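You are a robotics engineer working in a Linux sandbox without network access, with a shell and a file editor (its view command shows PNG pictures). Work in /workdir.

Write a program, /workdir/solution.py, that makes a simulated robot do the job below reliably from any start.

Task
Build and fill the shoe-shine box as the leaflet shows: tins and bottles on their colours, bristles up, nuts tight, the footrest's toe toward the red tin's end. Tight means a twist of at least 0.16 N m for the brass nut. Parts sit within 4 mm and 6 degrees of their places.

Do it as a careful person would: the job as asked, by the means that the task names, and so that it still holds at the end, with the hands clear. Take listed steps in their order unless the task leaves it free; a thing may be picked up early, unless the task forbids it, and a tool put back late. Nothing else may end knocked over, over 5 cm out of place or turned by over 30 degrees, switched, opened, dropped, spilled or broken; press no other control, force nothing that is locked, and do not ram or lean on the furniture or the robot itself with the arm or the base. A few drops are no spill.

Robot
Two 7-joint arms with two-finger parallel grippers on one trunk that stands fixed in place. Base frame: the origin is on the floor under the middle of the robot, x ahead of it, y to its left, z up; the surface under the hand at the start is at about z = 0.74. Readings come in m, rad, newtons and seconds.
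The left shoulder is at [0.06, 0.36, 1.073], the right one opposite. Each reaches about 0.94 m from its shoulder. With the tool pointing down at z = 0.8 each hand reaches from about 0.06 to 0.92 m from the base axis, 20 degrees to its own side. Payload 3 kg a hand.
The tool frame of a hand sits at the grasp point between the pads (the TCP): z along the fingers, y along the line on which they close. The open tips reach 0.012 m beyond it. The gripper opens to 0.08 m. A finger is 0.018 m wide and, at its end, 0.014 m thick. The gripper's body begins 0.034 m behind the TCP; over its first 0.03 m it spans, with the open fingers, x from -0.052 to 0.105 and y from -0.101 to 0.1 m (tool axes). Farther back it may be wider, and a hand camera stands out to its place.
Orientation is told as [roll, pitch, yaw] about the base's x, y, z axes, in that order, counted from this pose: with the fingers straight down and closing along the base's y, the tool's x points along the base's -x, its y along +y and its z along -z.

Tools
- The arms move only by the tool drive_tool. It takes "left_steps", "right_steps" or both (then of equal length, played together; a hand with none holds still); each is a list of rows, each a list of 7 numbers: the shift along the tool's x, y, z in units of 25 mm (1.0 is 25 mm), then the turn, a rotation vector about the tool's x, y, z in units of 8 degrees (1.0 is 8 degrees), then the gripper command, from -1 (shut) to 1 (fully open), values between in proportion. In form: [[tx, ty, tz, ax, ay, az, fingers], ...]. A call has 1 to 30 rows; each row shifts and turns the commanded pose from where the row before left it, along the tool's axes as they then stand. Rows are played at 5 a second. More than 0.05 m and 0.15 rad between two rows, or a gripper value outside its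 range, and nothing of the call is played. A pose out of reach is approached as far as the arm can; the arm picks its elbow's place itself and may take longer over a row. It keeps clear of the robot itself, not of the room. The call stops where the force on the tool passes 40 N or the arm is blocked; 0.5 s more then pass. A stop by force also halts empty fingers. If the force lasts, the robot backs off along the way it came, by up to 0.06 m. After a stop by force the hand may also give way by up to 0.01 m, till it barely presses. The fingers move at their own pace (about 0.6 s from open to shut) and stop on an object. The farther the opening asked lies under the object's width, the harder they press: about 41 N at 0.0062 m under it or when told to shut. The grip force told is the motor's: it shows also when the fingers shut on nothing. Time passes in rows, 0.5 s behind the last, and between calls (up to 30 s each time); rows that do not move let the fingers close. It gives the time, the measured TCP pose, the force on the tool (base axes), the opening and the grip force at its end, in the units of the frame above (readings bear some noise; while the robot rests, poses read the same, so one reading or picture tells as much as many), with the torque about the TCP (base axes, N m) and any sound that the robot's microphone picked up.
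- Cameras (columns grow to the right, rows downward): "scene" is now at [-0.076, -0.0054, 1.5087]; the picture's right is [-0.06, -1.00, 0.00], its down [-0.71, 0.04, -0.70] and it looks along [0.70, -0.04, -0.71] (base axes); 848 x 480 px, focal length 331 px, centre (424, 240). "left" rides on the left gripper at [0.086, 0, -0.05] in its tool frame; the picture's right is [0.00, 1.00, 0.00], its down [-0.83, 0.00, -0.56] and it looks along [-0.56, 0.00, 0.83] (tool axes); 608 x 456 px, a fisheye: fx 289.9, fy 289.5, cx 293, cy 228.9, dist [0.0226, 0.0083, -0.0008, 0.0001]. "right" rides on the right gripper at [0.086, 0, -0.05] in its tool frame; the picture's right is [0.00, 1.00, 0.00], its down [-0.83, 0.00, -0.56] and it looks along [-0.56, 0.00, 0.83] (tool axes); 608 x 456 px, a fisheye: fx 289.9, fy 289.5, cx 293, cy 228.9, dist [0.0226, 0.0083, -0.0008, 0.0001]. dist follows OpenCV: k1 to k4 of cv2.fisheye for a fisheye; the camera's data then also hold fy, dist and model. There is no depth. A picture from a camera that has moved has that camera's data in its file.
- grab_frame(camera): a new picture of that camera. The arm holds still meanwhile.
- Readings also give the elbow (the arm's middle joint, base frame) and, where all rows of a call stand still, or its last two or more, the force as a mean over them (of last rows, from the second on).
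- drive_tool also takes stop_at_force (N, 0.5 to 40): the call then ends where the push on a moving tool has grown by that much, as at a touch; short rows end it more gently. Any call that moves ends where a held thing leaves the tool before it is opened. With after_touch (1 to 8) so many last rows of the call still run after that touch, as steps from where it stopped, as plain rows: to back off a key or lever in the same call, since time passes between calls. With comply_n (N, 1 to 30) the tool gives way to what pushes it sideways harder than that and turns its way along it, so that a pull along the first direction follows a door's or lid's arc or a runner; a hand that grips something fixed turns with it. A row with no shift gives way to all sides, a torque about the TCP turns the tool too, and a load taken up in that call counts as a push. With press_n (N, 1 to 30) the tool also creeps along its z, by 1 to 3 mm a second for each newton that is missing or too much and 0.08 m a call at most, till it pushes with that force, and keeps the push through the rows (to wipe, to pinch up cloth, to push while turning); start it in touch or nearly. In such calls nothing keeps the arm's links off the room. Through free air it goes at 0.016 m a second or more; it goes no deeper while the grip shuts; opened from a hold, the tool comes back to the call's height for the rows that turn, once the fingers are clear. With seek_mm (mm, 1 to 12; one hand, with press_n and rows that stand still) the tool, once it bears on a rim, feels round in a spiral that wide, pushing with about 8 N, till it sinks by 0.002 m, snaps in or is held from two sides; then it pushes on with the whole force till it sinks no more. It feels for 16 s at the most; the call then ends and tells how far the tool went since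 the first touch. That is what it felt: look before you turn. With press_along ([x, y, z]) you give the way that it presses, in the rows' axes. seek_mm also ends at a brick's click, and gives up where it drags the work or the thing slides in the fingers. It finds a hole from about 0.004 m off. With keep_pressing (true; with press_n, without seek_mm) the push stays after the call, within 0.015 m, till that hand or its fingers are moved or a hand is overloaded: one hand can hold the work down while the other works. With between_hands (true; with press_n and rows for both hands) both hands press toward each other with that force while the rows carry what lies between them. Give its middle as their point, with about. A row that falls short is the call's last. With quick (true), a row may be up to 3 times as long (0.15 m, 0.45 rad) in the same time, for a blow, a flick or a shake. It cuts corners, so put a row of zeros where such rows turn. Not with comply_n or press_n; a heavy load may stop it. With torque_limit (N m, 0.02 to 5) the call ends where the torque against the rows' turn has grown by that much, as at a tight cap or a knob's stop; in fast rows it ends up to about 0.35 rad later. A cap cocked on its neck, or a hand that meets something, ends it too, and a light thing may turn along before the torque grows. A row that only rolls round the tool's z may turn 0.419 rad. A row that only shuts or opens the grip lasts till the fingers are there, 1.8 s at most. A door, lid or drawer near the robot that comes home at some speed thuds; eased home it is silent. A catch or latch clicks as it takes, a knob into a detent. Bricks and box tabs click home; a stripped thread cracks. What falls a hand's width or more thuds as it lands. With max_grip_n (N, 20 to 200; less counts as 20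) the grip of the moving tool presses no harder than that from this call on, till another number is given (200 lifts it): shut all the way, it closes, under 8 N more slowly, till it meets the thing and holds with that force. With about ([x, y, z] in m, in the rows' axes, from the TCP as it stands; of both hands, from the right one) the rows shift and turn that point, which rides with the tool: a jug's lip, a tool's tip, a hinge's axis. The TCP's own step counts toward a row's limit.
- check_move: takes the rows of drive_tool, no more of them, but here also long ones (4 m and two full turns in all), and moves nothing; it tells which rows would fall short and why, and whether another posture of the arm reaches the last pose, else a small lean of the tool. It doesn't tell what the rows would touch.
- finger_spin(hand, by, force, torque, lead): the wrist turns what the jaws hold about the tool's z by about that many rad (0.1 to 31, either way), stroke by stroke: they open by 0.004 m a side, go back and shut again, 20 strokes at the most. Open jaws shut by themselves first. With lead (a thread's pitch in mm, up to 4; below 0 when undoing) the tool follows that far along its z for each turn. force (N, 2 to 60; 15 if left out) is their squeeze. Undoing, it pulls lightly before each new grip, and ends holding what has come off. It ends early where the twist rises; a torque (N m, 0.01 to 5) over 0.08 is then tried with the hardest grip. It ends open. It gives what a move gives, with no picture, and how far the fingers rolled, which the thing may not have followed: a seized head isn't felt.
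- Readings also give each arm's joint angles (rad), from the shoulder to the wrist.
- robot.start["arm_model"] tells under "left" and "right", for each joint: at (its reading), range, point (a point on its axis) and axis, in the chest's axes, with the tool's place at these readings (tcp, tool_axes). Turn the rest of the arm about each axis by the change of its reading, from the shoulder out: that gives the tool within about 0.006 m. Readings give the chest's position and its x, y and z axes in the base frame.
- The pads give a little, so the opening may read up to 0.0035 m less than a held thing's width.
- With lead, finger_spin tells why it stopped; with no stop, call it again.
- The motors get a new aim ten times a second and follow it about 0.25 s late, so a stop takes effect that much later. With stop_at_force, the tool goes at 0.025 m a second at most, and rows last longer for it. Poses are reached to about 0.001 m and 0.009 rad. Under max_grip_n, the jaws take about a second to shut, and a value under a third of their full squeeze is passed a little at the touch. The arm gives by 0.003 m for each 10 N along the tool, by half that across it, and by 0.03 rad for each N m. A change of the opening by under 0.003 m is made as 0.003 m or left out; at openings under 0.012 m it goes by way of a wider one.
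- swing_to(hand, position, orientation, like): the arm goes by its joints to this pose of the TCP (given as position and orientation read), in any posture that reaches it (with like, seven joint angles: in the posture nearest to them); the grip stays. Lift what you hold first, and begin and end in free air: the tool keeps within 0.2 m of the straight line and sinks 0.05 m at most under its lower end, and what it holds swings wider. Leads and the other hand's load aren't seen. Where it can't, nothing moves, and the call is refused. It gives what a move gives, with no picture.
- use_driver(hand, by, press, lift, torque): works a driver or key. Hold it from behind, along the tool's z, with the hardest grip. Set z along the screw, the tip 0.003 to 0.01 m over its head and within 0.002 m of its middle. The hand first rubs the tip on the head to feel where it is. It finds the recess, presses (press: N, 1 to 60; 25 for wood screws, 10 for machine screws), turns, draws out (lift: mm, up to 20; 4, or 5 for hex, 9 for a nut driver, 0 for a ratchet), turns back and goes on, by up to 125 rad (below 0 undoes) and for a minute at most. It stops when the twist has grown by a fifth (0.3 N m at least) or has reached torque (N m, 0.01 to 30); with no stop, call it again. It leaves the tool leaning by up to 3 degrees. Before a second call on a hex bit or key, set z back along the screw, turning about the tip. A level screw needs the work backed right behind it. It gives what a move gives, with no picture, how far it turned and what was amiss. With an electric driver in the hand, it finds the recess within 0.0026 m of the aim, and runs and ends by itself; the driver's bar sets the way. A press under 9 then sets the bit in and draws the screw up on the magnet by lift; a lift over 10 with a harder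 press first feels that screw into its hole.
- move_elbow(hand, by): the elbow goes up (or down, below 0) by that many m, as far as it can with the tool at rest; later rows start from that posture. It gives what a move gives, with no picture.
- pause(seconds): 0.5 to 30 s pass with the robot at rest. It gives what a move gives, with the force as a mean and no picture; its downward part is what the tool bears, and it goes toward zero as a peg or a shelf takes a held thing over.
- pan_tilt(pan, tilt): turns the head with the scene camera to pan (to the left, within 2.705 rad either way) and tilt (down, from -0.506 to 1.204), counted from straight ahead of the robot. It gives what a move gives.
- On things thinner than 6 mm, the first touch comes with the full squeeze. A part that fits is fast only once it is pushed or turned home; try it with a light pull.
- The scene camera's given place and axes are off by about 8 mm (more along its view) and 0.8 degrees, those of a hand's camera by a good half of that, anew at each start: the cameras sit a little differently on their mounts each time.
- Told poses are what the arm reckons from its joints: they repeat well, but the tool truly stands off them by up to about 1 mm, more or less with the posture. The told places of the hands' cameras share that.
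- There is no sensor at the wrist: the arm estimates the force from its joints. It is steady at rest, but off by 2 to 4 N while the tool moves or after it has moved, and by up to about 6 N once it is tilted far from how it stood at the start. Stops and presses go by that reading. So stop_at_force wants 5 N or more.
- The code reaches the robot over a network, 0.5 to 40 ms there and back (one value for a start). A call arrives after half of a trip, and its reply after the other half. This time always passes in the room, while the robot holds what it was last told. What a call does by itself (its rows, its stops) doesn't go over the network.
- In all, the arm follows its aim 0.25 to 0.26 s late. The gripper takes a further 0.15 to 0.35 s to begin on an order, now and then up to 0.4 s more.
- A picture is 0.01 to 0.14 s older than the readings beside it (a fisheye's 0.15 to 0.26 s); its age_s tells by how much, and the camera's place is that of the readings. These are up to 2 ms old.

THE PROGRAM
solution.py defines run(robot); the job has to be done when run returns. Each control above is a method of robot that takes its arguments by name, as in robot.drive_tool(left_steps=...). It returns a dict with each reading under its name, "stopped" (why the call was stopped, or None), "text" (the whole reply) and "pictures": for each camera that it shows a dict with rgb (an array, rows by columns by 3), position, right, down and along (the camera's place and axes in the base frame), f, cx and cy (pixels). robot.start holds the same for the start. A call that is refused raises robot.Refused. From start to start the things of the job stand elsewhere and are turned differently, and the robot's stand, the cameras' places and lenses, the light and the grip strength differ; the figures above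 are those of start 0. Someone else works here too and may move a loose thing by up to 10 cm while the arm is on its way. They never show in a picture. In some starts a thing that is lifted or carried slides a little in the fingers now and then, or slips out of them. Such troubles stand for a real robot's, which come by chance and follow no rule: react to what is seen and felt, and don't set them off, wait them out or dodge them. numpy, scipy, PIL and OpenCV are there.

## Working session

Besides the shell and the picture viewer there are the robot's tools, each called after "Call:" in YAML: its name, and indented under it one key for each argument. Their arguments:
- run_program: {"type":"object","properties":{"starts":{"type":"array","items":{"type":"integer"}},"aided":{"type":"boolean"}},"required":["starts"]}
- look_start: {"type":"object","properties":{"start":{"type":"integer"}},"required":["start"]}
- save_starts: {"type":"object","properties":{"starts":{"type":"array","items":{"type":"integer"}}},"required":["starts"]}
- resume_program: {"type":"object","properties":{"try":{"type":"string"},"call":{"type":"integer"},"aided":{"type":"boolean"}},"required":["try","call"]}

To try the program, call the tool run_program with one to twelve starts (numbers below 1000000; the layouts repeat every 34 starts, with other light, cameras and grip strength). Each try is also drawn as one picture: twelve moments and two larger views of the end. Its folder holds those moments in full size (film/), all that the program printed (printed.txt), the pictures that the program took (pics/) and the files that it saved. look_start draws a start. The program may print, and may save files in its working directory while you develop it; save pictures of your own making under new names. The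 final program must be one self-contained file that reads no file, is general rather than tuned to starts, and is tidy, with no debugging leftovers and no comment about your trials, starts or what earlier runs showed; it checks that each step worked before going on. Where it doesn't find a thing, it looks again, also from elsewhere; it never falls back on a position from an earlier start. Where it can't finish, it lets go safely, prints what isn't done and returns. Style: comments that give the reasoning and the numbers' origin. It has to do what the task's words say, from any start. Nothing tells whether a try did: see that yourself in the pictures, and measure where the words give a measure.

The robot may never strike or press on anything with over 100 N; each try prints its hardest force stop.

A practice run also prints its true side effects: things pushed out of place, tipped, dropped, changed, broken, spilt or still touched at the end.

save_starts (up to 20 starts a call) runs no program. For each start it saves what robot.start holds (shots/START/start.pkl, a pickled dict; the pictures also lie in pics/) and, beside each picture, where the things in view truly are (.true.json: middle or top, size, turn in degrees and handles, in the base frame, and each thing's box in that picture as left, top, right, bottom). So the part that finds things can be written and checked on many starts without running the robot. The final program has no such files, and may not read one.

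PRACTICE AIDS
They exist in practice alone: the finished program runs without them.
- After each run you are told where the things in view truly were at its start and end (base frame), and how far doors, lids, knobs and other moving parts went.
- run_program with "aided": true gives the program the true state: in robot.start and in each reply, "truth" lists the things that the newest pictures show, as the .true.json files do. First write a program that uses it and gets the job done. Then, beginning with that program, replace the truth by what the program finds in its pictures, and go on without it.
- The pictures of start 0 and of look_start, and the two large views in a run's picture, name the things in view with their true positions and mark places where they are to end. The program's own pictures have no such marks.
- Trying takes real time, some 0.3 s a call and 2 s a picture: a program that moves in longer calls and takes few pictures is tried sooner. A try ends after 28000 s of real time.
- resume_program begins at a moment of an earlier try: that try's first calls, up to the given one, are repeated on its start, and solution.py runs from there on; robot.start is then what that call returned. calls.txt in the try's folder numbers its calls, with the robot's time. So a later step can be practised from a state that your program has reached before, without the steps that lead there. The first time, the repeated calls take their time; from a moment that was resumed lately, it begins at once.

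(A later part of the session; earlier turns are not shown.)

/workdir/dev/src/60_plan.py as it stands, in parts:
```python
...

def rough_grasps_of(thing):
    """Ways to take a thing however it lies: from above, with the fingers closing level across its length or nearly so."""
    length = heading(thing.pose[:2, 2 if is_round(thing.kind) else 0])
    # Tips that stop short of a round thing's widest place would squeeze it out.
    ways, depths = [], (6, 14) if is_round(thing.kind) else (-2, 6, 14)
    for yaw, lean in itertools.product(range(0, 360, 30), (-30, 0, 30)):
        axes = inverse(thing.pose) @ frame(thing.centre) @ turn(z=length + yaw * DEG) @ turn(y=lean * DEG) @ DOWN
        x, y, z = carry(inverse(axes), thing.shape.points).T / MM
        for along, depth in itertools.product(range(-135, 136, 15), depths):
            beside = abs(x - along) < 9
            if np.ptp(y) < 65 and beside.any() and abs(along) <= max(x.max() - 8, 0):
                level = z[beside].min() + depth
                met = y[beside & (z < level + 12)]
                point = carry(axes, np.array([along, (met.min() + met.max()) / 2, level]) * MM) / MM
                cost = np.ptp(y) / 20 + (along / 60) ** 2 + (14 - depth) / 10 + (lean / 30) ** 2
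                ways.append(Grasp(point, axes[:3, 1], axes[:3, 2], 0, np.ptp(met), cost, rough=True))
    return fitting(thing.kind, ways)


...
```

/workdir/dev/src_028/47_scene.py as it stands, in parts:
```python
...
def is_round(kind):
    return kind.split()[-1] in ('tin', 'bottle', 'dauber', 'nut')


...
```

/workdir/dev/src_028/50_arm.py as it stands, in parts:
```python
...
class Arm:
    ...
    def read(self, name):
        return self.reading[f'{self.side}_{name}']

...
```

```bash
cd /workdir/dev; ls; diff -r src src_028 | head -400
```

```text
b0.pkl
b1.pkl
build.sh
cal.pkl
cal0.py
cal_old.pkl
cols.pkl
d0.npy
de0.pkl
de1.pkl
dr0.pkl
dr1.pkl
e1.py
e2.py
e3.py
e4.py
e5.py
e6.py
e7.py
ed.py
explib.py
h0.pkl
h1.pkl
holds.py
late0.txt
late1.txt
lay.py
lg.sh
lib.py
m1.py
m2.py
o0.txt
o1.txt
p0.pkl
p1.pkl
phys.py
q0.txt
q7.pkl
r0.txt
r1.txt
reg21.txt
s_007_start12.pkl
s_007_start6.pkl
s_009_start0.pkl
s_009_start10.pkl
s_009_start17.pkl
s_009_start18.pkl
s_009_start23.pkl
s_009_start24.pkl
s_009_start25.pkl
s_009_start7.pkl
s_010_start16.pkl
s_010_start2.pkl
s_010_start22.pkl
s_010_start30.pkl
s_010_start33.pkl
s_010_start9.pkl
src
src_013
src_014
src_018
src_021
src_022
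src_023
src_028
st.py
t1.py
t10.py
t11.py
t12.py
t13.py
t14.py
t15.py
t16.py
t17.py
t18.py
t19.py
t2.py
t20.py
t21.py
t22.py
t23.py
t24.py
t25.py
t26.py
t27.py
t28.py
t29.py
t3.py
t30.py
t31.py
t32.py
t33.py
t34.py
t35.py
t36.py
t37.py
t38.py
t39.py
t4.py
t40.py
t41.py
t42.py
t43.py
t44.py
t45.py
t46.py
t47.py
t48.py
t49.py
t5.py
t50.py
t51.py
t52.py
t53.py
t54.py
t55.py
t56.py
t57.py
t58.py
t59.py
t6.py
t60.py
t61.py
t62.py
t63.py
t64.py
t65.py
t7.py
t8.py
t9.py
up.py
ups.py
vis0.py
x1.py
x10.py
x2.py
x3.py
x4.py
x5.py
x6.py
x7.py
x8.py
x9.py
diff -r src/60_plan.py src_028/60_plan.py
100,101c100
<     # Tips that stop short of a round thing's widest place would squeeze it out.
<     ways, depths = [], (6, 14) if is_round(thing.kind) else (-2, 6, 14)
---
>     ways = []
105c104
<         for along, depth in itertools.product(range(-135, 136, 15), depths):
---
>         for along, depth in itertools.product(range(-135, 136, 15), (-2, 6, 14)):
375c374
<     """A pull that brings a fallen board or bottle out of a gap or a corner, to where it can be taken. Or None.
---
>     """A pull that brings a fallen board out of a gap or a corner, to where it can be taken. Or None.
379,380c378
<     pose, rolls = thing.pose, is_round(thing.kind)
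<     body, lengthwise = thing.shape.solids[-1 if thing.kind == 'dauber' else 0], np.eye(3)[2 if rolls else 0]
---
>     pose, body = thing.pose, thing.shape.solids[0]
383,385c381,382
<     places = [along for along in (0, *range(-135, 136, 30)) if abs(along) < np.ptp(body.corners @ lengthwise) / 2 / MM - 10]
<     presses = [Grasp(top + along * lengthwise - 11 * axes[:3, 2], axes[:3, 1], axes[:3, 2], 0, 0, (along / 60) ** 2)
<                for along in places for axes in inverse(pose) @ ATTITUDES]
---
>     presses = [Grasp(top + (along, 0, 0) - 11 * axes[:3, 2], axes[:3, 1], axes[:3, 2], 0, 0, (along / 60) ** 2)
>                for along in range(-120, 121, 30) if abs(along) < thing.shape.high[0] / MM - 15 for axes in inverse(pose) @ ATTITUDES]
391,393c388,389
<     # Pulled across its axis, a round thing would roll out from under the tips.
<     for way in heading(pose[:2, :3] @ lengthwise) + np.arange(0, 360, 180 if rolls else 30) * DEG:
<         for length in range(10, 331, 10):
---
>     for way in heading(pose[:2, 0]) + np.arange(0, 360, 30) * DEG:
>         for length in range(10, 191, 10):
399c395
<             if length in (20, 40, 80, 130, 190, 260, 330):
---
>             if length in (20, 40, 80, 130, 190):
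diff -r src/65_places.py src_028/65_places.py
98c98
<         if (is_plank(thing.kind) or is_tall(thing.kind)) and (leg := plan_drag(arms, scene.obstacles(thing), thing)):
---
>         if is_plank(thing.kind) and (leg := plan_drag(arms, scene.obstacles(thing), thing)):
diff -r src/70_job.py src_028/70_job.py
176,183d175
<     def skirt(self, arm, goal):
<         """Takes a nut round the box's front corners toward its stud. One that fell in under the bridge could not be got out."""
<         side = np.sign(goal[1, 3])
<         for y in (-0.16, 0.16):
<             corner = shift(-0.13, side * y - goal[1, 3]) @ goal
<             if side * arm.load.centre[1] < y and np.isfinite(arm.effort(corner[None])[0]):
<                 self.go(arm, corner)
< 
337,344d328
<         def over():
<             return shift(z=mouth + HOVER) @ goal() @ inverse(arm.hold)
< 
<         if on_stud:
<             self.skirt(arm, over())
<         if not self.go(arm, over()):
<             raise Trouble(f'the hand does not get to where the {thing.kind} goes')
<         self.watch(arm)
345a330
>             over = shift(z=mouth + HOVER) @ goal() @ inverse(arm.hold)
347c332,336
<                 arm.move([shift(z=over()[2, 3] - arm.aim[2, 3]) @ arm.aim, over()], step=8 * MM)
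---
>                 arm.move([shift(z=over[2, 3] - arm.aim[2, 3]) @ arm.aim, over], step=8 * MM)
>             elif self.go(arm, over):
>                 self.watch(arm)
>             else:
>                 raise Trouble(f'the hand does not get to where the {thing.kind} goes')
```

```bash
cd /workdir/dev; cp -r src src_029; python3 - <<'EOF'
import re
a=open('src_028/60_plan.py').read()
old="    ways = []\n"
i=a.index('def rough_grasps_of')
j=a.index(old,i)
a=a[:j]+"    # Tips that stop short of a round thing's widest place would squeeze it out.\n    ways, depths = [], (6, 14) if is_round(thing.kind) else (-2, 6, 14)\n"+a[j+len(old):]
assert a.count("itertools.product(range(-135, 136, 15), (-2, 6, 14))")==1
a=a.replace("itertools.product(range(-135, 136, 15), (-2, 6, 14))","itertools.product(range(-135, 136, 15), depths)")
open('src/60_plan.py','w').write(a)
open('src/65_places.py','w').write(open('src_028/65_places.py').read())
EOF
diff -r src src_028; cat src/00_head.py; cat src/70_job.py
```

```text
diff -r src/60_plan.py src_028/60_plan.py
100,101c100
<     # Tips that stop short of a round thing's widest place would squeeze it out.
<     ways, depths = [], (6, 14) if is_round(thing.kind) else (-2, 6, 14)
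---
>     ways = []
105c104
<         for along, depth in itertools.product(range(-135, 136, 15), depths):
---
>         for along, depth in itertools.product(range(-135, 136, 15), (-2, 6, 14)):
diff -r src/70_job.py src_028/70_job.py
176,183d175
<     def skirt(self, arm, goal):
<         """Takes a nut round the box's front corners toward its stud. One that fell in under the bridge could not be got out."""
<         side = np.sign(goal[1, 3])
<         for y in (-0.16, 0.16):
<             corner = shift(-0.13, side * y - goal[1, 3]) @ goal
<             if side * arm.load.centre[1] < y and np.isfinite(arm.effort(corner[None])[0]):
<                 self.go(arm, corner)
< 
337,344d328
<         def over():
<             return shift(z=mouth + HOVER) @ goal() @ inverse(arm.hold)
< 
<         if on_stud:
<             self.skirt(arm, over())
<         if not self.go(arm, over()):
<             raise Trouble(f'the hand does not get to where the {thing.kind} goes')
<         self.watch(arm)
345a330
>             over = shift(z=mouth + HOVER) @ goal() @ inverse(arm.hold)
347c332,336
<                 arm.move([shift(z=over()[2, 3] - arm.aim[2, 3]) @ arm.aim, over()], step=8 * MM)
---
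>                 arm.move([shift(z=over[2, 3] - arm.aim[2, 3]) @ arm.aim, over], step=8 * MM)
>             elif self.go(arm, over):
>                 self.watch(arm)
>             else:
>                 raise Trouble(f'the hand does not get to where the {thing.kind} goes')
import functools
import itertools

import cv2
import numpy as np
from scipy.ndimage import maximum_filter
from scipy.optimize import least_squares
from scipy.spatial import cKDTree
from scipy.spatial.transform import Rotation
# ---------------------------------------------------------------------------
# The job
# ---------------------------------------------------------------------------

TRIES = 30           # carries and looks spent on one place before the job is given up
# N m, call by call; the third as a rule seats the nut. All are over the 0.16 that counts as tight. A weak grip slides at about 0.23.
TWISTS = (0.25, 0.25, 0.25, 0.22, 0.22, 0.2, 0.2, 0.19, 0.19)
TOUCH, PUSH = 7, 15  # N; the force reading is off by up to 4 N while the arm moves
SEATED = 4.5 * MM    # a part that stays higher than this has caught on something; the lowest rim is 6 mm high
THREAD = 6 * MM      # a nut that is set on its stud rests this far above the bridge
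PITCH = 1 * MM
# Offsets along and across a part (mm) for its attempts at a holder; the boards' play is 0.5 to 1 mm each way.
ATTEMPTS = ((0, 0), (0, 0), (0, 0.6), (0, -0.6), (1, 0), (-1, 0))
LOOSE_PARTS = (-0.245, 0.21, -0.57, -0.1)   # the work board's right end and the table round it


def downward(x, y, z, yaw=0.0, pitch=0.0):
    return shift(x, y, z) @ turn(z=yaw) @ turn(y=pitch) @ DOWN


def with_room(seen, planned, room):
    """The tool's pose for a grasp as last seen or, failing room there, a little nearer to the planned one. None if neither has room.

    The pads take up 2.5 mm and 4 degrees, which is also how well one picture shows a part that lies askew.
    """
    move, spin = planned[:3, 3] - seen[:3, 3], rotation_vector(planned @ inverse(seen))
    eased = nudged(seen, *(unit(change) * min(np.linalg.norm(change), most) for change, most in ((move, 2.5 * MM), (spin, 4 * DEG))))
    return next((tool for tool in (seen, eased) if room(tool) > -1 * MM), None)


class Job:
    def __init__(self, robot):
        self.robot = robot
        self.arms = [Arm(robot, side) for side in ('right', 'left')]
        self.arms[0].other, self.arms[1].other = self.arms[::-1]
        self.scene = Scene()

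    # -- Looking ------------------------------------------------------------

    def spot_base(self):
        """The base's pose in the robot's axes, to about 3 cm, from the head camera."""
        best = (-1.0, None)
        for head in (None, (0.0, 0.85), (0.3, 0.8), (-0.3, 0.8)):
            if head:
                self.robot.pan_tilt(pan=head[0], tilt=head[1])
            self.robot.pause(seconds=0.5)
            view = View(self.robot.grab_frame(camera='scene')['pictures']['scene'], np.eye(4))
            # The table is at 0.74 m, and the hands reach it from about 0.45 to 0.95 m ahead.
            found = match_base(view, shift(0.7, 0, 0.74 - TABLE_Z), 0.25, np.arange(-20, 21, 5) * DEG, 4 * MM)
            best = max(best, found, key=lambda found: found[0])
            if best[0] > 0.4:
                break
        return best[1]

    def calibrate_arm(self, arm, guess):
        """Looks at the base from four sides, which fixes the arm's pose of the box and its camera's errors."""
        for turned in (0, 20 * DEG, -20 * DEG):
            arm.box, arm.mount = guess, np.eye(4)
            reach, outward = np.linalg.norm(arm.shoulder[:2]), heading(-arm.shoulder)
            views = []
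            for yaw, pitch, back, height in ((0, -10, 0.14, 0.17), (75, 10, 0.09, 0.2), (0, 22, 0.1, 0.2), (-75, 10, 0.09, 0.2)):
                # A hand that leans toward the robot reaches less far.
                back = max(back, reach - (0.66 if pitch > 15 else 0.74))
                pose = turn(z=outward + turned) @ downward(-back, 0, height, yaw * DEG - turned, pitch * DEG)
                arm.move([shift(z=60 * MM) @ pose, pose] if not views else [pose])
                views.append(arm.look())
            base, support = calibrate(views, np.eye(4))
            if support > 0.33:
                break
        else:
            raise Trouble('the base was not found')
        arm.box = guess @ base
        for view in views:
            view.rebase(base)
        # Most of the work board's two ends is bare, so their median colour is the board's.
        board = np.vstack([level_grid(shift(z=BOARD_Z), (-0.195, 0.125), ends, 8 * MM).reshape(-1, 3)
                           for ends in ((-0.43, -0.16), (0.16, 0.43))])
        colours = [sample(view.smooth, view.project(board)[None])[0][view.clear(board, self.scene.others())] for view in views]
        arm.gain = BOARD_COLOUR / np.median(np.vstack(colours), 0)
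        return views

    def survey(self):
        """Finds the base, the leaflet and the loose parts."""
        for arm in self.arms:
            arm.move([arm.park])
        guess, views = self.spot_base(), []
        for arm in self.arms[::-1]:
            views += self.calibrate_arm(arm, guess)
            if arm.side == 'left':
                arm.move([arm.park])
        self.scene.base.sure = True
        if not self.scene.find_leaflet(views):
            # Unseen, it is taken to stand as near as it can, right behind the work board.
            self.scene.leaflet.pose = shift(WORK_BOARD.high[0], 0, TABLE_Z)
        arm, views = self.arms[0], []
        for x, y, pitch in ((-0.13, -0.25, 15), (-0.13, -0.41, 15), (0, -0.41, 0), (0, -0.25, 0)):
            self.go(arm, arm.within_reach(downward(x, y, 0.2, 0, pitch * DEG)))
            views.append(arm.look())
        self.scene.search(self.scene.lost, views, LOOSE_PARTS)

    def review(self, point, reach, distance):
        """Looks at a spot from three sides and brings the scene up to date there."""
        views = []
        for _ in range(3):
            arm, pose = viewpoint(sorted(self.arms, key=lambda arm: arm.is_parked), self.scene, point, distance, views)
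            if arm:
                arm.opening = FULL_OPENING
                self.go(arm, pose)
                views.append(arm.look())
        if views:
            self.scene.update(views, around(point, reach))
        for thing in self.scene.things:
            if thing.pose is not None and np.linalg.norm(thing.centre - point) < 60 * MM and distance < 0.22:
                thing.sure = True

    def look_over(self):
        """Looks at the whole box."""
        self.review(carry(self.scene.base.pose, UP * 60 * MM), 0.16, 0.3)

    def hunt(self, thing, distance):
        """Looks for a lost part where it was seen last, and then all over the table."""
        spots = [np.array([x, y, BOARD_Z]) for x in (-0.13, 0.13) for y in np.arange(-0.48, 0.5, 0.24)]
        if thing.last_seen is not None:
            last = thing.last_seen * (1, 1, 0)
            spots = [last] + sorted(spots, key=lambda spot: np.linalg.norm(spot - last))
        for spot in spots:
            if thing.pose is None:
                self.review(spot, 0.145, distance)
        if thing.pose is None and thing.last_place and not thing.last_place.filler(self.scene):
            # It was felt to sit and lies nowhere else, so it is only hard to see where it is.
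            thing.place, thing.pose = thing.last_place, thing.last_place.goal(self.scene)
            thing.sure = thing.trusted = True

    def looks(self, arm):
        """The hand's own view and, if the other hand is watching, that one's too."""
        scene, helper, views = self.scene, arm.other, [arm.look()]
        base_seen = scene.track_base(views)
        if not helper.is_parked:
            view = helper.look(arm)
            if not base_seen:
                scene.track_base([view])
            elif (base := scene.base_in([view])) is not None:
                # The two arms disagree by about a millimetre. The base, which both see, takes that out.
                view.rebase(base @ inverse(scene.base.pose))
            views.append(view)
        return views

    # -- Carrying -----------------------------------------------------------

    def travel(self, arm, goal):
        """Takes a hand to a pose through free air. Returns False if its joints or the other arm do not let it."""
        arm.raise_elbow()
        way = route(arm, self.scene.obstacles(arm.load), goal)
        # The balls round the two arms are some 2 cm too large on either side.
        if arm.room(way, arm.other.pose[None]).min() < -40 * MM:
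            return False
        # A load is carried more gently, and one that hangs by a stud most gently.
        step, swing = (35, 7.5) if not arm.load else (10, 3.5) if hangs_by_stud(arm.load, arm.gap) else (25, 7.5)
        stopped = arm.drive(way, step * MM, swing * DEG)
        if stopped not in (None, SHORT):
            raise Trouble(f'the {arm.side} arm was stopped: {stopped}')
        return not stopped

    def park(self, arm):
        if not (arm.is_parked or self.travel(arm, arm.park)):
            arm.unwind()

    def go(self, arm, goal):
        """Like travel, after the other hand has made room, and with a second try from a fresh posture."""
        self.park(arm.other)
        if self.travel(arm, goal):
            return True
        arm.unwind()
        return self.travel(arm, goal)

    def skirt(self, arm, goal):
        """Takes a nut round the box's front corners toward its stud. One that fell in under the bridge could not be got out."""
        side = np.sign(goal[1, 3])
        for y in (-0.16, 0.16):
            corner = shift(-0.13, side * y - goal[1, 3]) @ goal
            if side * arm.load.centre[1] < y and np.isfinite(arm.effort(corner[None])[0]):
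                self.go(arm, corner)

    def watch(self, arm):
        """Has the other hand look on, since a hand's own camera cannot tell how far along its line of sight a thing has slid."""
        helper = arm.other
        helper.opening = FULL_OPENING
        for margin in (5 * MM, 60 * MM):
            pose = side_view(arm, self.scene, margin)
            # Where the robot itself finds the arms too near, the working one would be blocked.
            if pose is not None and self.travel(helper, pose) and 'other arm' not in helper.reading['text']:
                return
        self.park(helper)

    def approach(self, thing, leg):
        """Brings the open hand before a thing and looks. Returns the tool's pose for the grasp, or None if the plan no longer fits."""
        arm, scene = leg.arm, self.scene
        grasp = inverse(thing.pose) @ leg.start @ leg.grasp.pose
        planned = thing.pose @ grasp
        arm.opening = min(leg.grasp.width + 2 * SPARE, FULL_OPENING)
        if not self.go(arm, arm.within_reach(planned @ shift(z=-STAND_OFF))):
            scene.failures.append(planned)
            return None
        view = arm.look()
        neighbours = [t for t in scene.things if t is not thing and t.pose is not None and not t.place and not t.sure
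                      and np.linalg.norm(t.centre - planned[:3, 3]) < 0.13]
        for other, least in [(thing, DOUBTFUL if thing.sure else CLEAR)] + [(t, GONE) for t in neighbours]:
            score = scene.refit(other, [view], wide=other is thing)
            if score is not None and score < least:
                other.sure = False
                self.review(other.centre, 0.125, 0.21)
                return None
        if apart(thing.pose @ grasp, planned)[0] > 6 * MM:
            return None
        return with_room(thing.pose @ grasp, planned, lambda tool: scene.obstacles(thing).clearance(tool, padded_hand(arm.opening)))

    def take(self, thing, leg, tool):
        """Shuts the fingers on a thing."""
        arm, grasp = leg.arm, leg.grasp
        arm.settle(tool @ shift(z=-35 * MM), 0.8 * MM)
        arm.drive([tool], step=4 * MM, stop_at_force=TOUCH + 1)
        if apart(arm.pose, tool)[0] > 3.5 * MM:
            raise Trouble(f'the fingers met something on their way to the {thing.kind}')
        arm.grip(0)
        # The pads give by up to 3.5 mm.
        if not (arm.gap > 2 * MM if grasp.rough else -4 * MM < arm.gap - grasp.width < 2.5 * MM):
            raise Trouble(f'the fingers shut to {arm.gap / MM:.1f} mm on the {thing.kind}')
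        # The pads centre and square the thing; only what lies along them stays as the hand found it.
        off = inverse(arm.pose) @ tool
        arm.load, arm.hold = thing, frame(off[:3, 3] * (1, 0, 1), rotation_vector(off) * (0, 1, 0)) @ inverse(grasp.pose)
        thing.place, thing.sure = None, False

    def pick_up(self, thing, leg, tool):
        arm = leg.arm
        try:
            self.take(thing, leg, tool)
            # No part weighs as much as PUSH, so one that pulls harder is caught on something.
            if arm.drive([shift(z=(150 if leg.grasp.pivots else 30) * MM) @ arm.aim], step=5 * MM, stop_at_force=PUSH):
                raise Trouble(f'the {thing.kind} did not come up with the hand')
        except Trouble:
            self.scene.failures.append(tool)
            thing.lose(dropped=arm.load is not None)
            arm.load = None
            raise

    def drag(self, thing, leg, tool):
        """Pulls a board along under the fingertips. Where it ends up is left to the cameras."""
        arm = leg.arm
        self.scene.failures.append(tool)
        arm.grip(0)
        arm.settle(tool @ shift(z=-35 * MM), 0.8 * MM)
        if arm.drive([tool @ shift(z=10 * MM)], step=3 * MM, stop_at_force=TOUCH):
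            arm.drive([leg.goal @ inverse(leg.start) @ arm.aim], step=5 * MM, press_n=10, press_along=arm.downward)
            arm.told_aim, thing.pose = arm.told, leg.goal
        thing.lose(dropped=True)
        arm.back_off()

    def hand_over(self, thing, leg):
        """Passes a thing in the air to the other hand, which gets the side that the first one could not reach."""
        giver, taker, scene = leg.arm, leg.then.arm, self.scene
        grasp = inverse(leg.goal) @ leg.then.start @ leg.then.grasp.pose
        taker.opening = min(leg.then.grasp.width + 2 * SPARE, FULL_OPENING)
        if not (self.go(giver, leg.goal @ leg.grasp.pose) and self.travel(taker, thing.pose @ grasp @ shift(z=-CLEAR_OFF))):
            scene.failures.append(leg.start @ leg.grasp.pose)
            raise Trouble('the hands do not meet')
        try:
            for back in (CLEAR_OFF, STAND_OFF):
                taker.move([thing.pose @ grasp @ shift(z=-back)], step=15 * MM)
                views = [giver.look(taker), taker.look(giver)]
                self.fit_hold(giver, views)
            # The two arms disagree by up to 2 mm, so the last word is with the hand that takes.
            scene.refit(thing, views[1:])
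            hands = padded_hand(giver.gap), swept_hand(leg.then.grasp.width)
            tool = with_room(thing.pose @ grasp, giver.pose @ inverse(leg.grasp.pose) @ grasp,
                             lambda tool: blocks_apart(*hands, inverse(giver.pose) @ tool))
            if tool is None:
                raise Trouble(f'the {thing.kind} has slid so that the other hand has no room')
            self.take(thing, leg.then, tool)
            giver.load = None
        finally:
            empty, width = (taker, leg.then.grasp.width) if giver.load else (giver, leg.grasp.width)
            empty.grip(max(width + 2 * SPARE, empty.opening))
            empty.back_off(CLEAR_OFF)
            self.park(empty)

    def fit_hold(self, arm, views):
        """Notes how the thing lies in the fingers, where it may have slid."""
        if arm.gap < 2 * MM:
            raise Trouble(f'the {arm.load.kind} has slipped out')
        self.scene.fit_held(arm.load, arm.pose, arm.gap, views)
        arm.hold = inverse(arm.pose) @ arm.load.pose

    def check_hold(self, arm):
        """Looks at the thing in the fingers and at what it is to be set on."""
        views = self.looks(arm)
        for other in self.scene.things:
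            if other.place and other.kind in ('end board', 'bridge') and arm.load.kind in ('bridge', 'nut', 'footrest'):
                self.scene.refit(other, views)
        self.fit_hold(arm, views)

    def lower(self, arm, goal, mouth, feel):
        """Lowers the held thing from over its holder's mouth. Returns how far above its seat it stays."""
        thing, tool = arm.load, goal @ inverse(arm.hold)

        def height():
            return arm.pose[2, 3] - tool[2, 3]

        if self.scene.obstacles(thing).clearance(tool, padded_hand(arm.gap)) < -3 * MM:
            raise Trouble(f'the {thing.kind} has slid so that the hand has no room')
        if not arm.settle(shift(z=mouth + 5 * MM) @ tool):
            raise Trouble(f'the hand does not get to where the {thing.kind} goes')
        if is_long(thing.kind):
            # Caught at one end, a long part swings in the fingers before any force shows. The cameras see that.
            arm.drive([shift(z=mouth - 7 * MM) @ tool], step=2 * MM, stop_at_force=TOUCH)
            expected = thing.pose
            self.check_hold(arm)
            if height() > mouth - 3 * MM or carry(thing.pose - expected, thing.shape.corners)[:, 2].max() > 4 * MM:
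                return mouth
        arm.drive([shift(z=-3 * MM) @ tool], step=2 * MM, stop_at_force=TOUCH)
        if feel and height() > mouth - 3 * MM:
            arm.drive([arm.aim] * 5, press_n=10, seek_mm=3, press_along=arm.downward)
            arm.told_aim = arm.told
        if SEATED < height() < mouth - 2 * MM and thing.kind != 'nut':
            arm.drive([shift(z=-height() - 4 * MM) @ arm.aim], step=2 * MM, stop_at_force=PUSH)
        return height()

    def set_down(self, arm, pose, place=None):
        """Sets the held thing down at a pose, or into the place that this stands for, with a new look each time it catches."""
        scene, thing = self.scene, arm.load
        mouth = place.mouth if place else RACK_MOUTH
        on_stud = place is not None and thing.kind == 'nut'
        like = inverse(place.goal(scene)) @ pose if place else None

        def goal():
            return place.goal(scene) @ like if place else pose

        def over():
            return shift(z=mouth + HOVER) @ goal() @ inverse(arm.hold)

        if on_stud:
            self.skirt(arm, over())
        if not self.go(arm, over()):
            raise Trouble(f'the hand does not get to where the {thing.kind} goes')
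        self.watch(arm)
        for attempt, (along, across) in enumerate(ATTEMPTS if is_long(thing.kind) else ATTEMPTS[:3]):
            if attempt:
                arm.move([shift(z=over()[2, 3] - arm.aim[2, 3]) @ arm.aim, over()], step=8 * MM)
            self.check_hold(arm)
            if place and not scene.base.sure:
                raise Trouble('the box is not where it was')
            # Feeling round for the holder drags the loose base along, so it is not done often.
            feel = on_stud or (place is not None and attempt in (1, 2))
            if self.lower(arm, goal() @ shift(along * MM, across * MM), mouth, feel) < SEATED + THREAD * on_stud:
                return
        raise Trouble(f'the {thing.kind} does not go down')

    def let_go(self, arm, width):
        thing, arm.load = arm.load, None
        thing.pose = rested(thing.shape, thing.pose)
        # Under 12 mm the fingers would first open wider of their own accord.
        arm.grip(max(width + 2 * RELEASE, 12.5 * MM))
        arm.back_off()

    def carry(self, thing, leg):
        tool = self.approach(thing, leg)
        if tool is None:
            return
        if not leg.grasp.width:
            return self.drag(thing, leg, tool)
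        origin = tool @ inverse(leg.grasp.pose)
        self.pick_up(thing, leg, tool)
        if leg.grasp.rough:
            # It is laid on open ground, and looked at anew there.
            self.go(leg.arm, shift(z=HOVER) @ leg.goal @ leg.grasp.pose)
            return self.free(leg.arm)
        try:
            if leg.then:
                self.hand_over(thing, leg)
                leg, origin = leg.then, None
            self.set_down(leg.arm, leg.goal, leg.place)
        except Trouble:
            if self.still_holds(leg.arm):
                self.scene.failures.append(leg.goal @ leg.grasp.pose)
                self.put_back(thing, leg, origin)
            raise
        thing.place = leg.place
        if thing.kind == 'nut' and leg.place and leg.grasp.is_square:
            leg.arm.load = None
            self.spin(leg.arm, thing, leg.grasp, THREAD)
        else:
            self.let_go(leg.arm, leg.grasp.width)
        self.confirm(leg.arm, thing)

    def put_back(self, thing, leg, origin):
        """Sets a thing down where it came from or, if it has changed hands since, on a free spot."""
        arm = leg.arm
        arm.move([shift(z=15 * MM) @ arm.aim], step=8 * MM)
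        if origin is None:
            origin = refuge(self.arms, self.scene.obstacles(thing), thing, leg)
        self.set_down(arm, origin)
        self.let_go(arm, leg.grasp.width)
        self.confirm(arm, thing)

    def still_holds(self, arm):
        arm.call('pause', seconds=1)
        if arm.load and arm.gap < 2 * MM:
            arm.load.lose(dropped=True)
            arm.load = None
        return arm.load is not None

    def confirm(self, arm, thing):
        """Looks at a thing that the hand has just left, and at those that were placed before it."""
        scene, views = self.scene, self.looks(arm)
        score = scene.refit(thing, views)
        # A placed part was felt to sit, and may show poorly for glare, shade and its neighbours.
        if (score is not None and score < (GONE if thing.place else FOUND)) or (thing.place and not thing.place.holds(scene, thing)):
            self.review(thing.centre, 0.1, 0.21)
        elif thing.place:
            thing.sure = True
        for other in scene.things:
            # Bottles and the dauber stand tall in low rings, and a passing part can knock them out.
            if other.place and other is not thing and is_tall(other.kind) and scene.seems_gone(other, views, 0.8):
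                return self.review(other.centre, 0.1, 0.21)

    # -- The nuts -----------------------------------------------------------

    def spin(self, arm, nut, grasp, height):
        """Runs a nut down its stud from this height over the bridge, until it bears and stands a tight nut's twist."""
        place, goal = nut.place, nut.place.goal(self.scene)
        # The hand, the nut and the stud were each seen to a millimetre or so; the one in the middle is the best guess.
        middle = np.median([arm.pose[:2, 3], nut.pose[:2, 3], goal[:2, 3]], 0)
        twist, twists = arm.twist, 0

        def stand_ready():
            # The strokes leave the hand at any twist, a millimetre aside, and lagging behind the nut.
            arm.grip(grasp.width + 3 * SPARE)
            arm.twist_to(twist)
            arm.settle(downward(*middle, goal[2, 3] + grasp.pose[2, 3] + height, heading((arm.pose @ DOWN)[:2, 0])), 0.5 * MM)

        stand_ready()
        for torque in TWISTS:
            reply = arm.call('finger_spin', hand=arm.side, by=min(2 * np.pi * height / PITCH + 4, 31),
                             lead=PITCH / MM, torque=torque, force=20)
            arm.told_aim, rolled = arm.told, abs(reply['fingers rolled'])
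            height = max(height - PITCH * rolled / (2 * np.pi), 0)
            twists = twists + 1 if 'torque asked' in (reply['stopped'] or '') else 0
            stand_ready()
            # Fingers that rub may end a call too, so it takes two in a row: the second one
            # at once or, as weak fingers slide round a tight nut, with the whole thread run down.
            stuck = twists > 1 and (rolled < 1 or height == 0)
            if stuck or (reply['stopped'] and not twists):
                break
        # A nut that jams with half its thread still to go is cocked.
        place.tight = stuck and height < THREAD / 2
        nut.pose = goal if place.tight else shift(z=height) @ goal
        arm.back_off()

    def tighten(self, place):
        """Takes hold of a nut that is on its stud already."""
        nut = place.filler(self.scene)
        station = Station(self.arms, self.scene.obstacles(nut), alike('nut', nut.pose), GRASPS['nut'], square=True)
        leg = plan_leg(station, station)
        if not leg:
            raise Trouble('no hand reaches the nut')
        tool = self.approach(nut, leg)
        if tool is not None:
            leg.arm.settle(tool @ shift(z=-20 * MM))
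            leg.arm.move([tool], step=4 * MM, stop_at_force=TOUCH)
            self.spin(leg.arm, nut, leg.grasp, np.clip(nut.pose[2, 3] - place.goal(self.scene)[2, 3], 0, THREAD))
            self.confirm(leg.arm, nut)

    # -- The whole ----------------------------------------------------------

    def advance(self, places):
        """Does the next thing that brings one of these places nearer to being done."""
        scene = self.scene
        if not scene.base.sure:
            places[0].tries += 1
            return self.look_over()
        if scene.lost:
            thing = scene.lost[0]
            self.hunt(thing, 0.22 if places[0].tries >= TRIES / 2 else 0.27)
            # A search of the whole table is worth making only twice.
            places[0].tries += 1 if thing.pose is not None else TRIES / 2 + 1
            return
        if places[0].filler(scene):
            places[0].tries += 1
            return self.tighten(places[0])
        place, thing, leg = choose_leg(self.arms, scene, places)
        place.tries += 1
        if not leg:
            parts = [t for t in scene.things if t.kind == place.kind and not t.place]
            place.tries += 2
            self.review(parts[int(place.tries) % len(parts)].centre, 0.125, 0.21)
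        elif not (thing.sure or (thing.clear and is_level(thing.pose))):
            # One picture does not tell how a thing leans.
            self.review(thing.centre, 0.07, 0.19)
        else:
            self.carry(thing, leg)

    def free(self, arm):
        """Draws a hand back after trouble. What it still holds is lowered onto whatever is under it."""
        if self.still_holds(arm):
            thing = arm.load
            arm.drive([shift(z=-0.3) @ arm.aim], step=5 * MM, stop_at_force=TOUCH)
            arm.load = None
            thing.lose(dropped=True)
        arm.grip(max(arm.opening, arm.gap + 2 * RELEASE, 12.5 * MM))
        if arm.drive([arm.aim @ shift(z=-60 * MM)], step=8 * MM, stop_at_force=PUSH):
            arm.unwind()

    def undone(self):
        """The places of the first step that is not done."""
        steps = ([place for place in step if not place.is_done(self.scene)] for step in self.scene.steps)
        return next((places for places in steps if places), [])

    def build(self):
        """Works through the leaflet, and looks the box over when all is done."""
        looked_over = False
        while (places := self.undone()) or not looked_over:
            if any(place.tries > TRIES for place in places):
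                return
            try:
                looked_over = not places
                if places:
                    self.advance(places)
                else:
                    self.look_over()
            except Trouble as trouble:
                print(f'Trying again: {trouble}.')
                for arm in self.arms:
                    if not arm.is_parked:
                        self.free(arm)


def run(robot):
    job = Job(robot)
    try:
        job.survey()
        job.build()
        for arm in job.arms:
            job.park(arm)
    except Trouble as trouble:
        print(f'Stopped: {trouble}.')
    left = [place.kind for place in job.scene.places if not place.is_done(job.scene)]
    print('Not done: ' + ', '.join(left) + '.' if left else 'The box is built and filled.')
```

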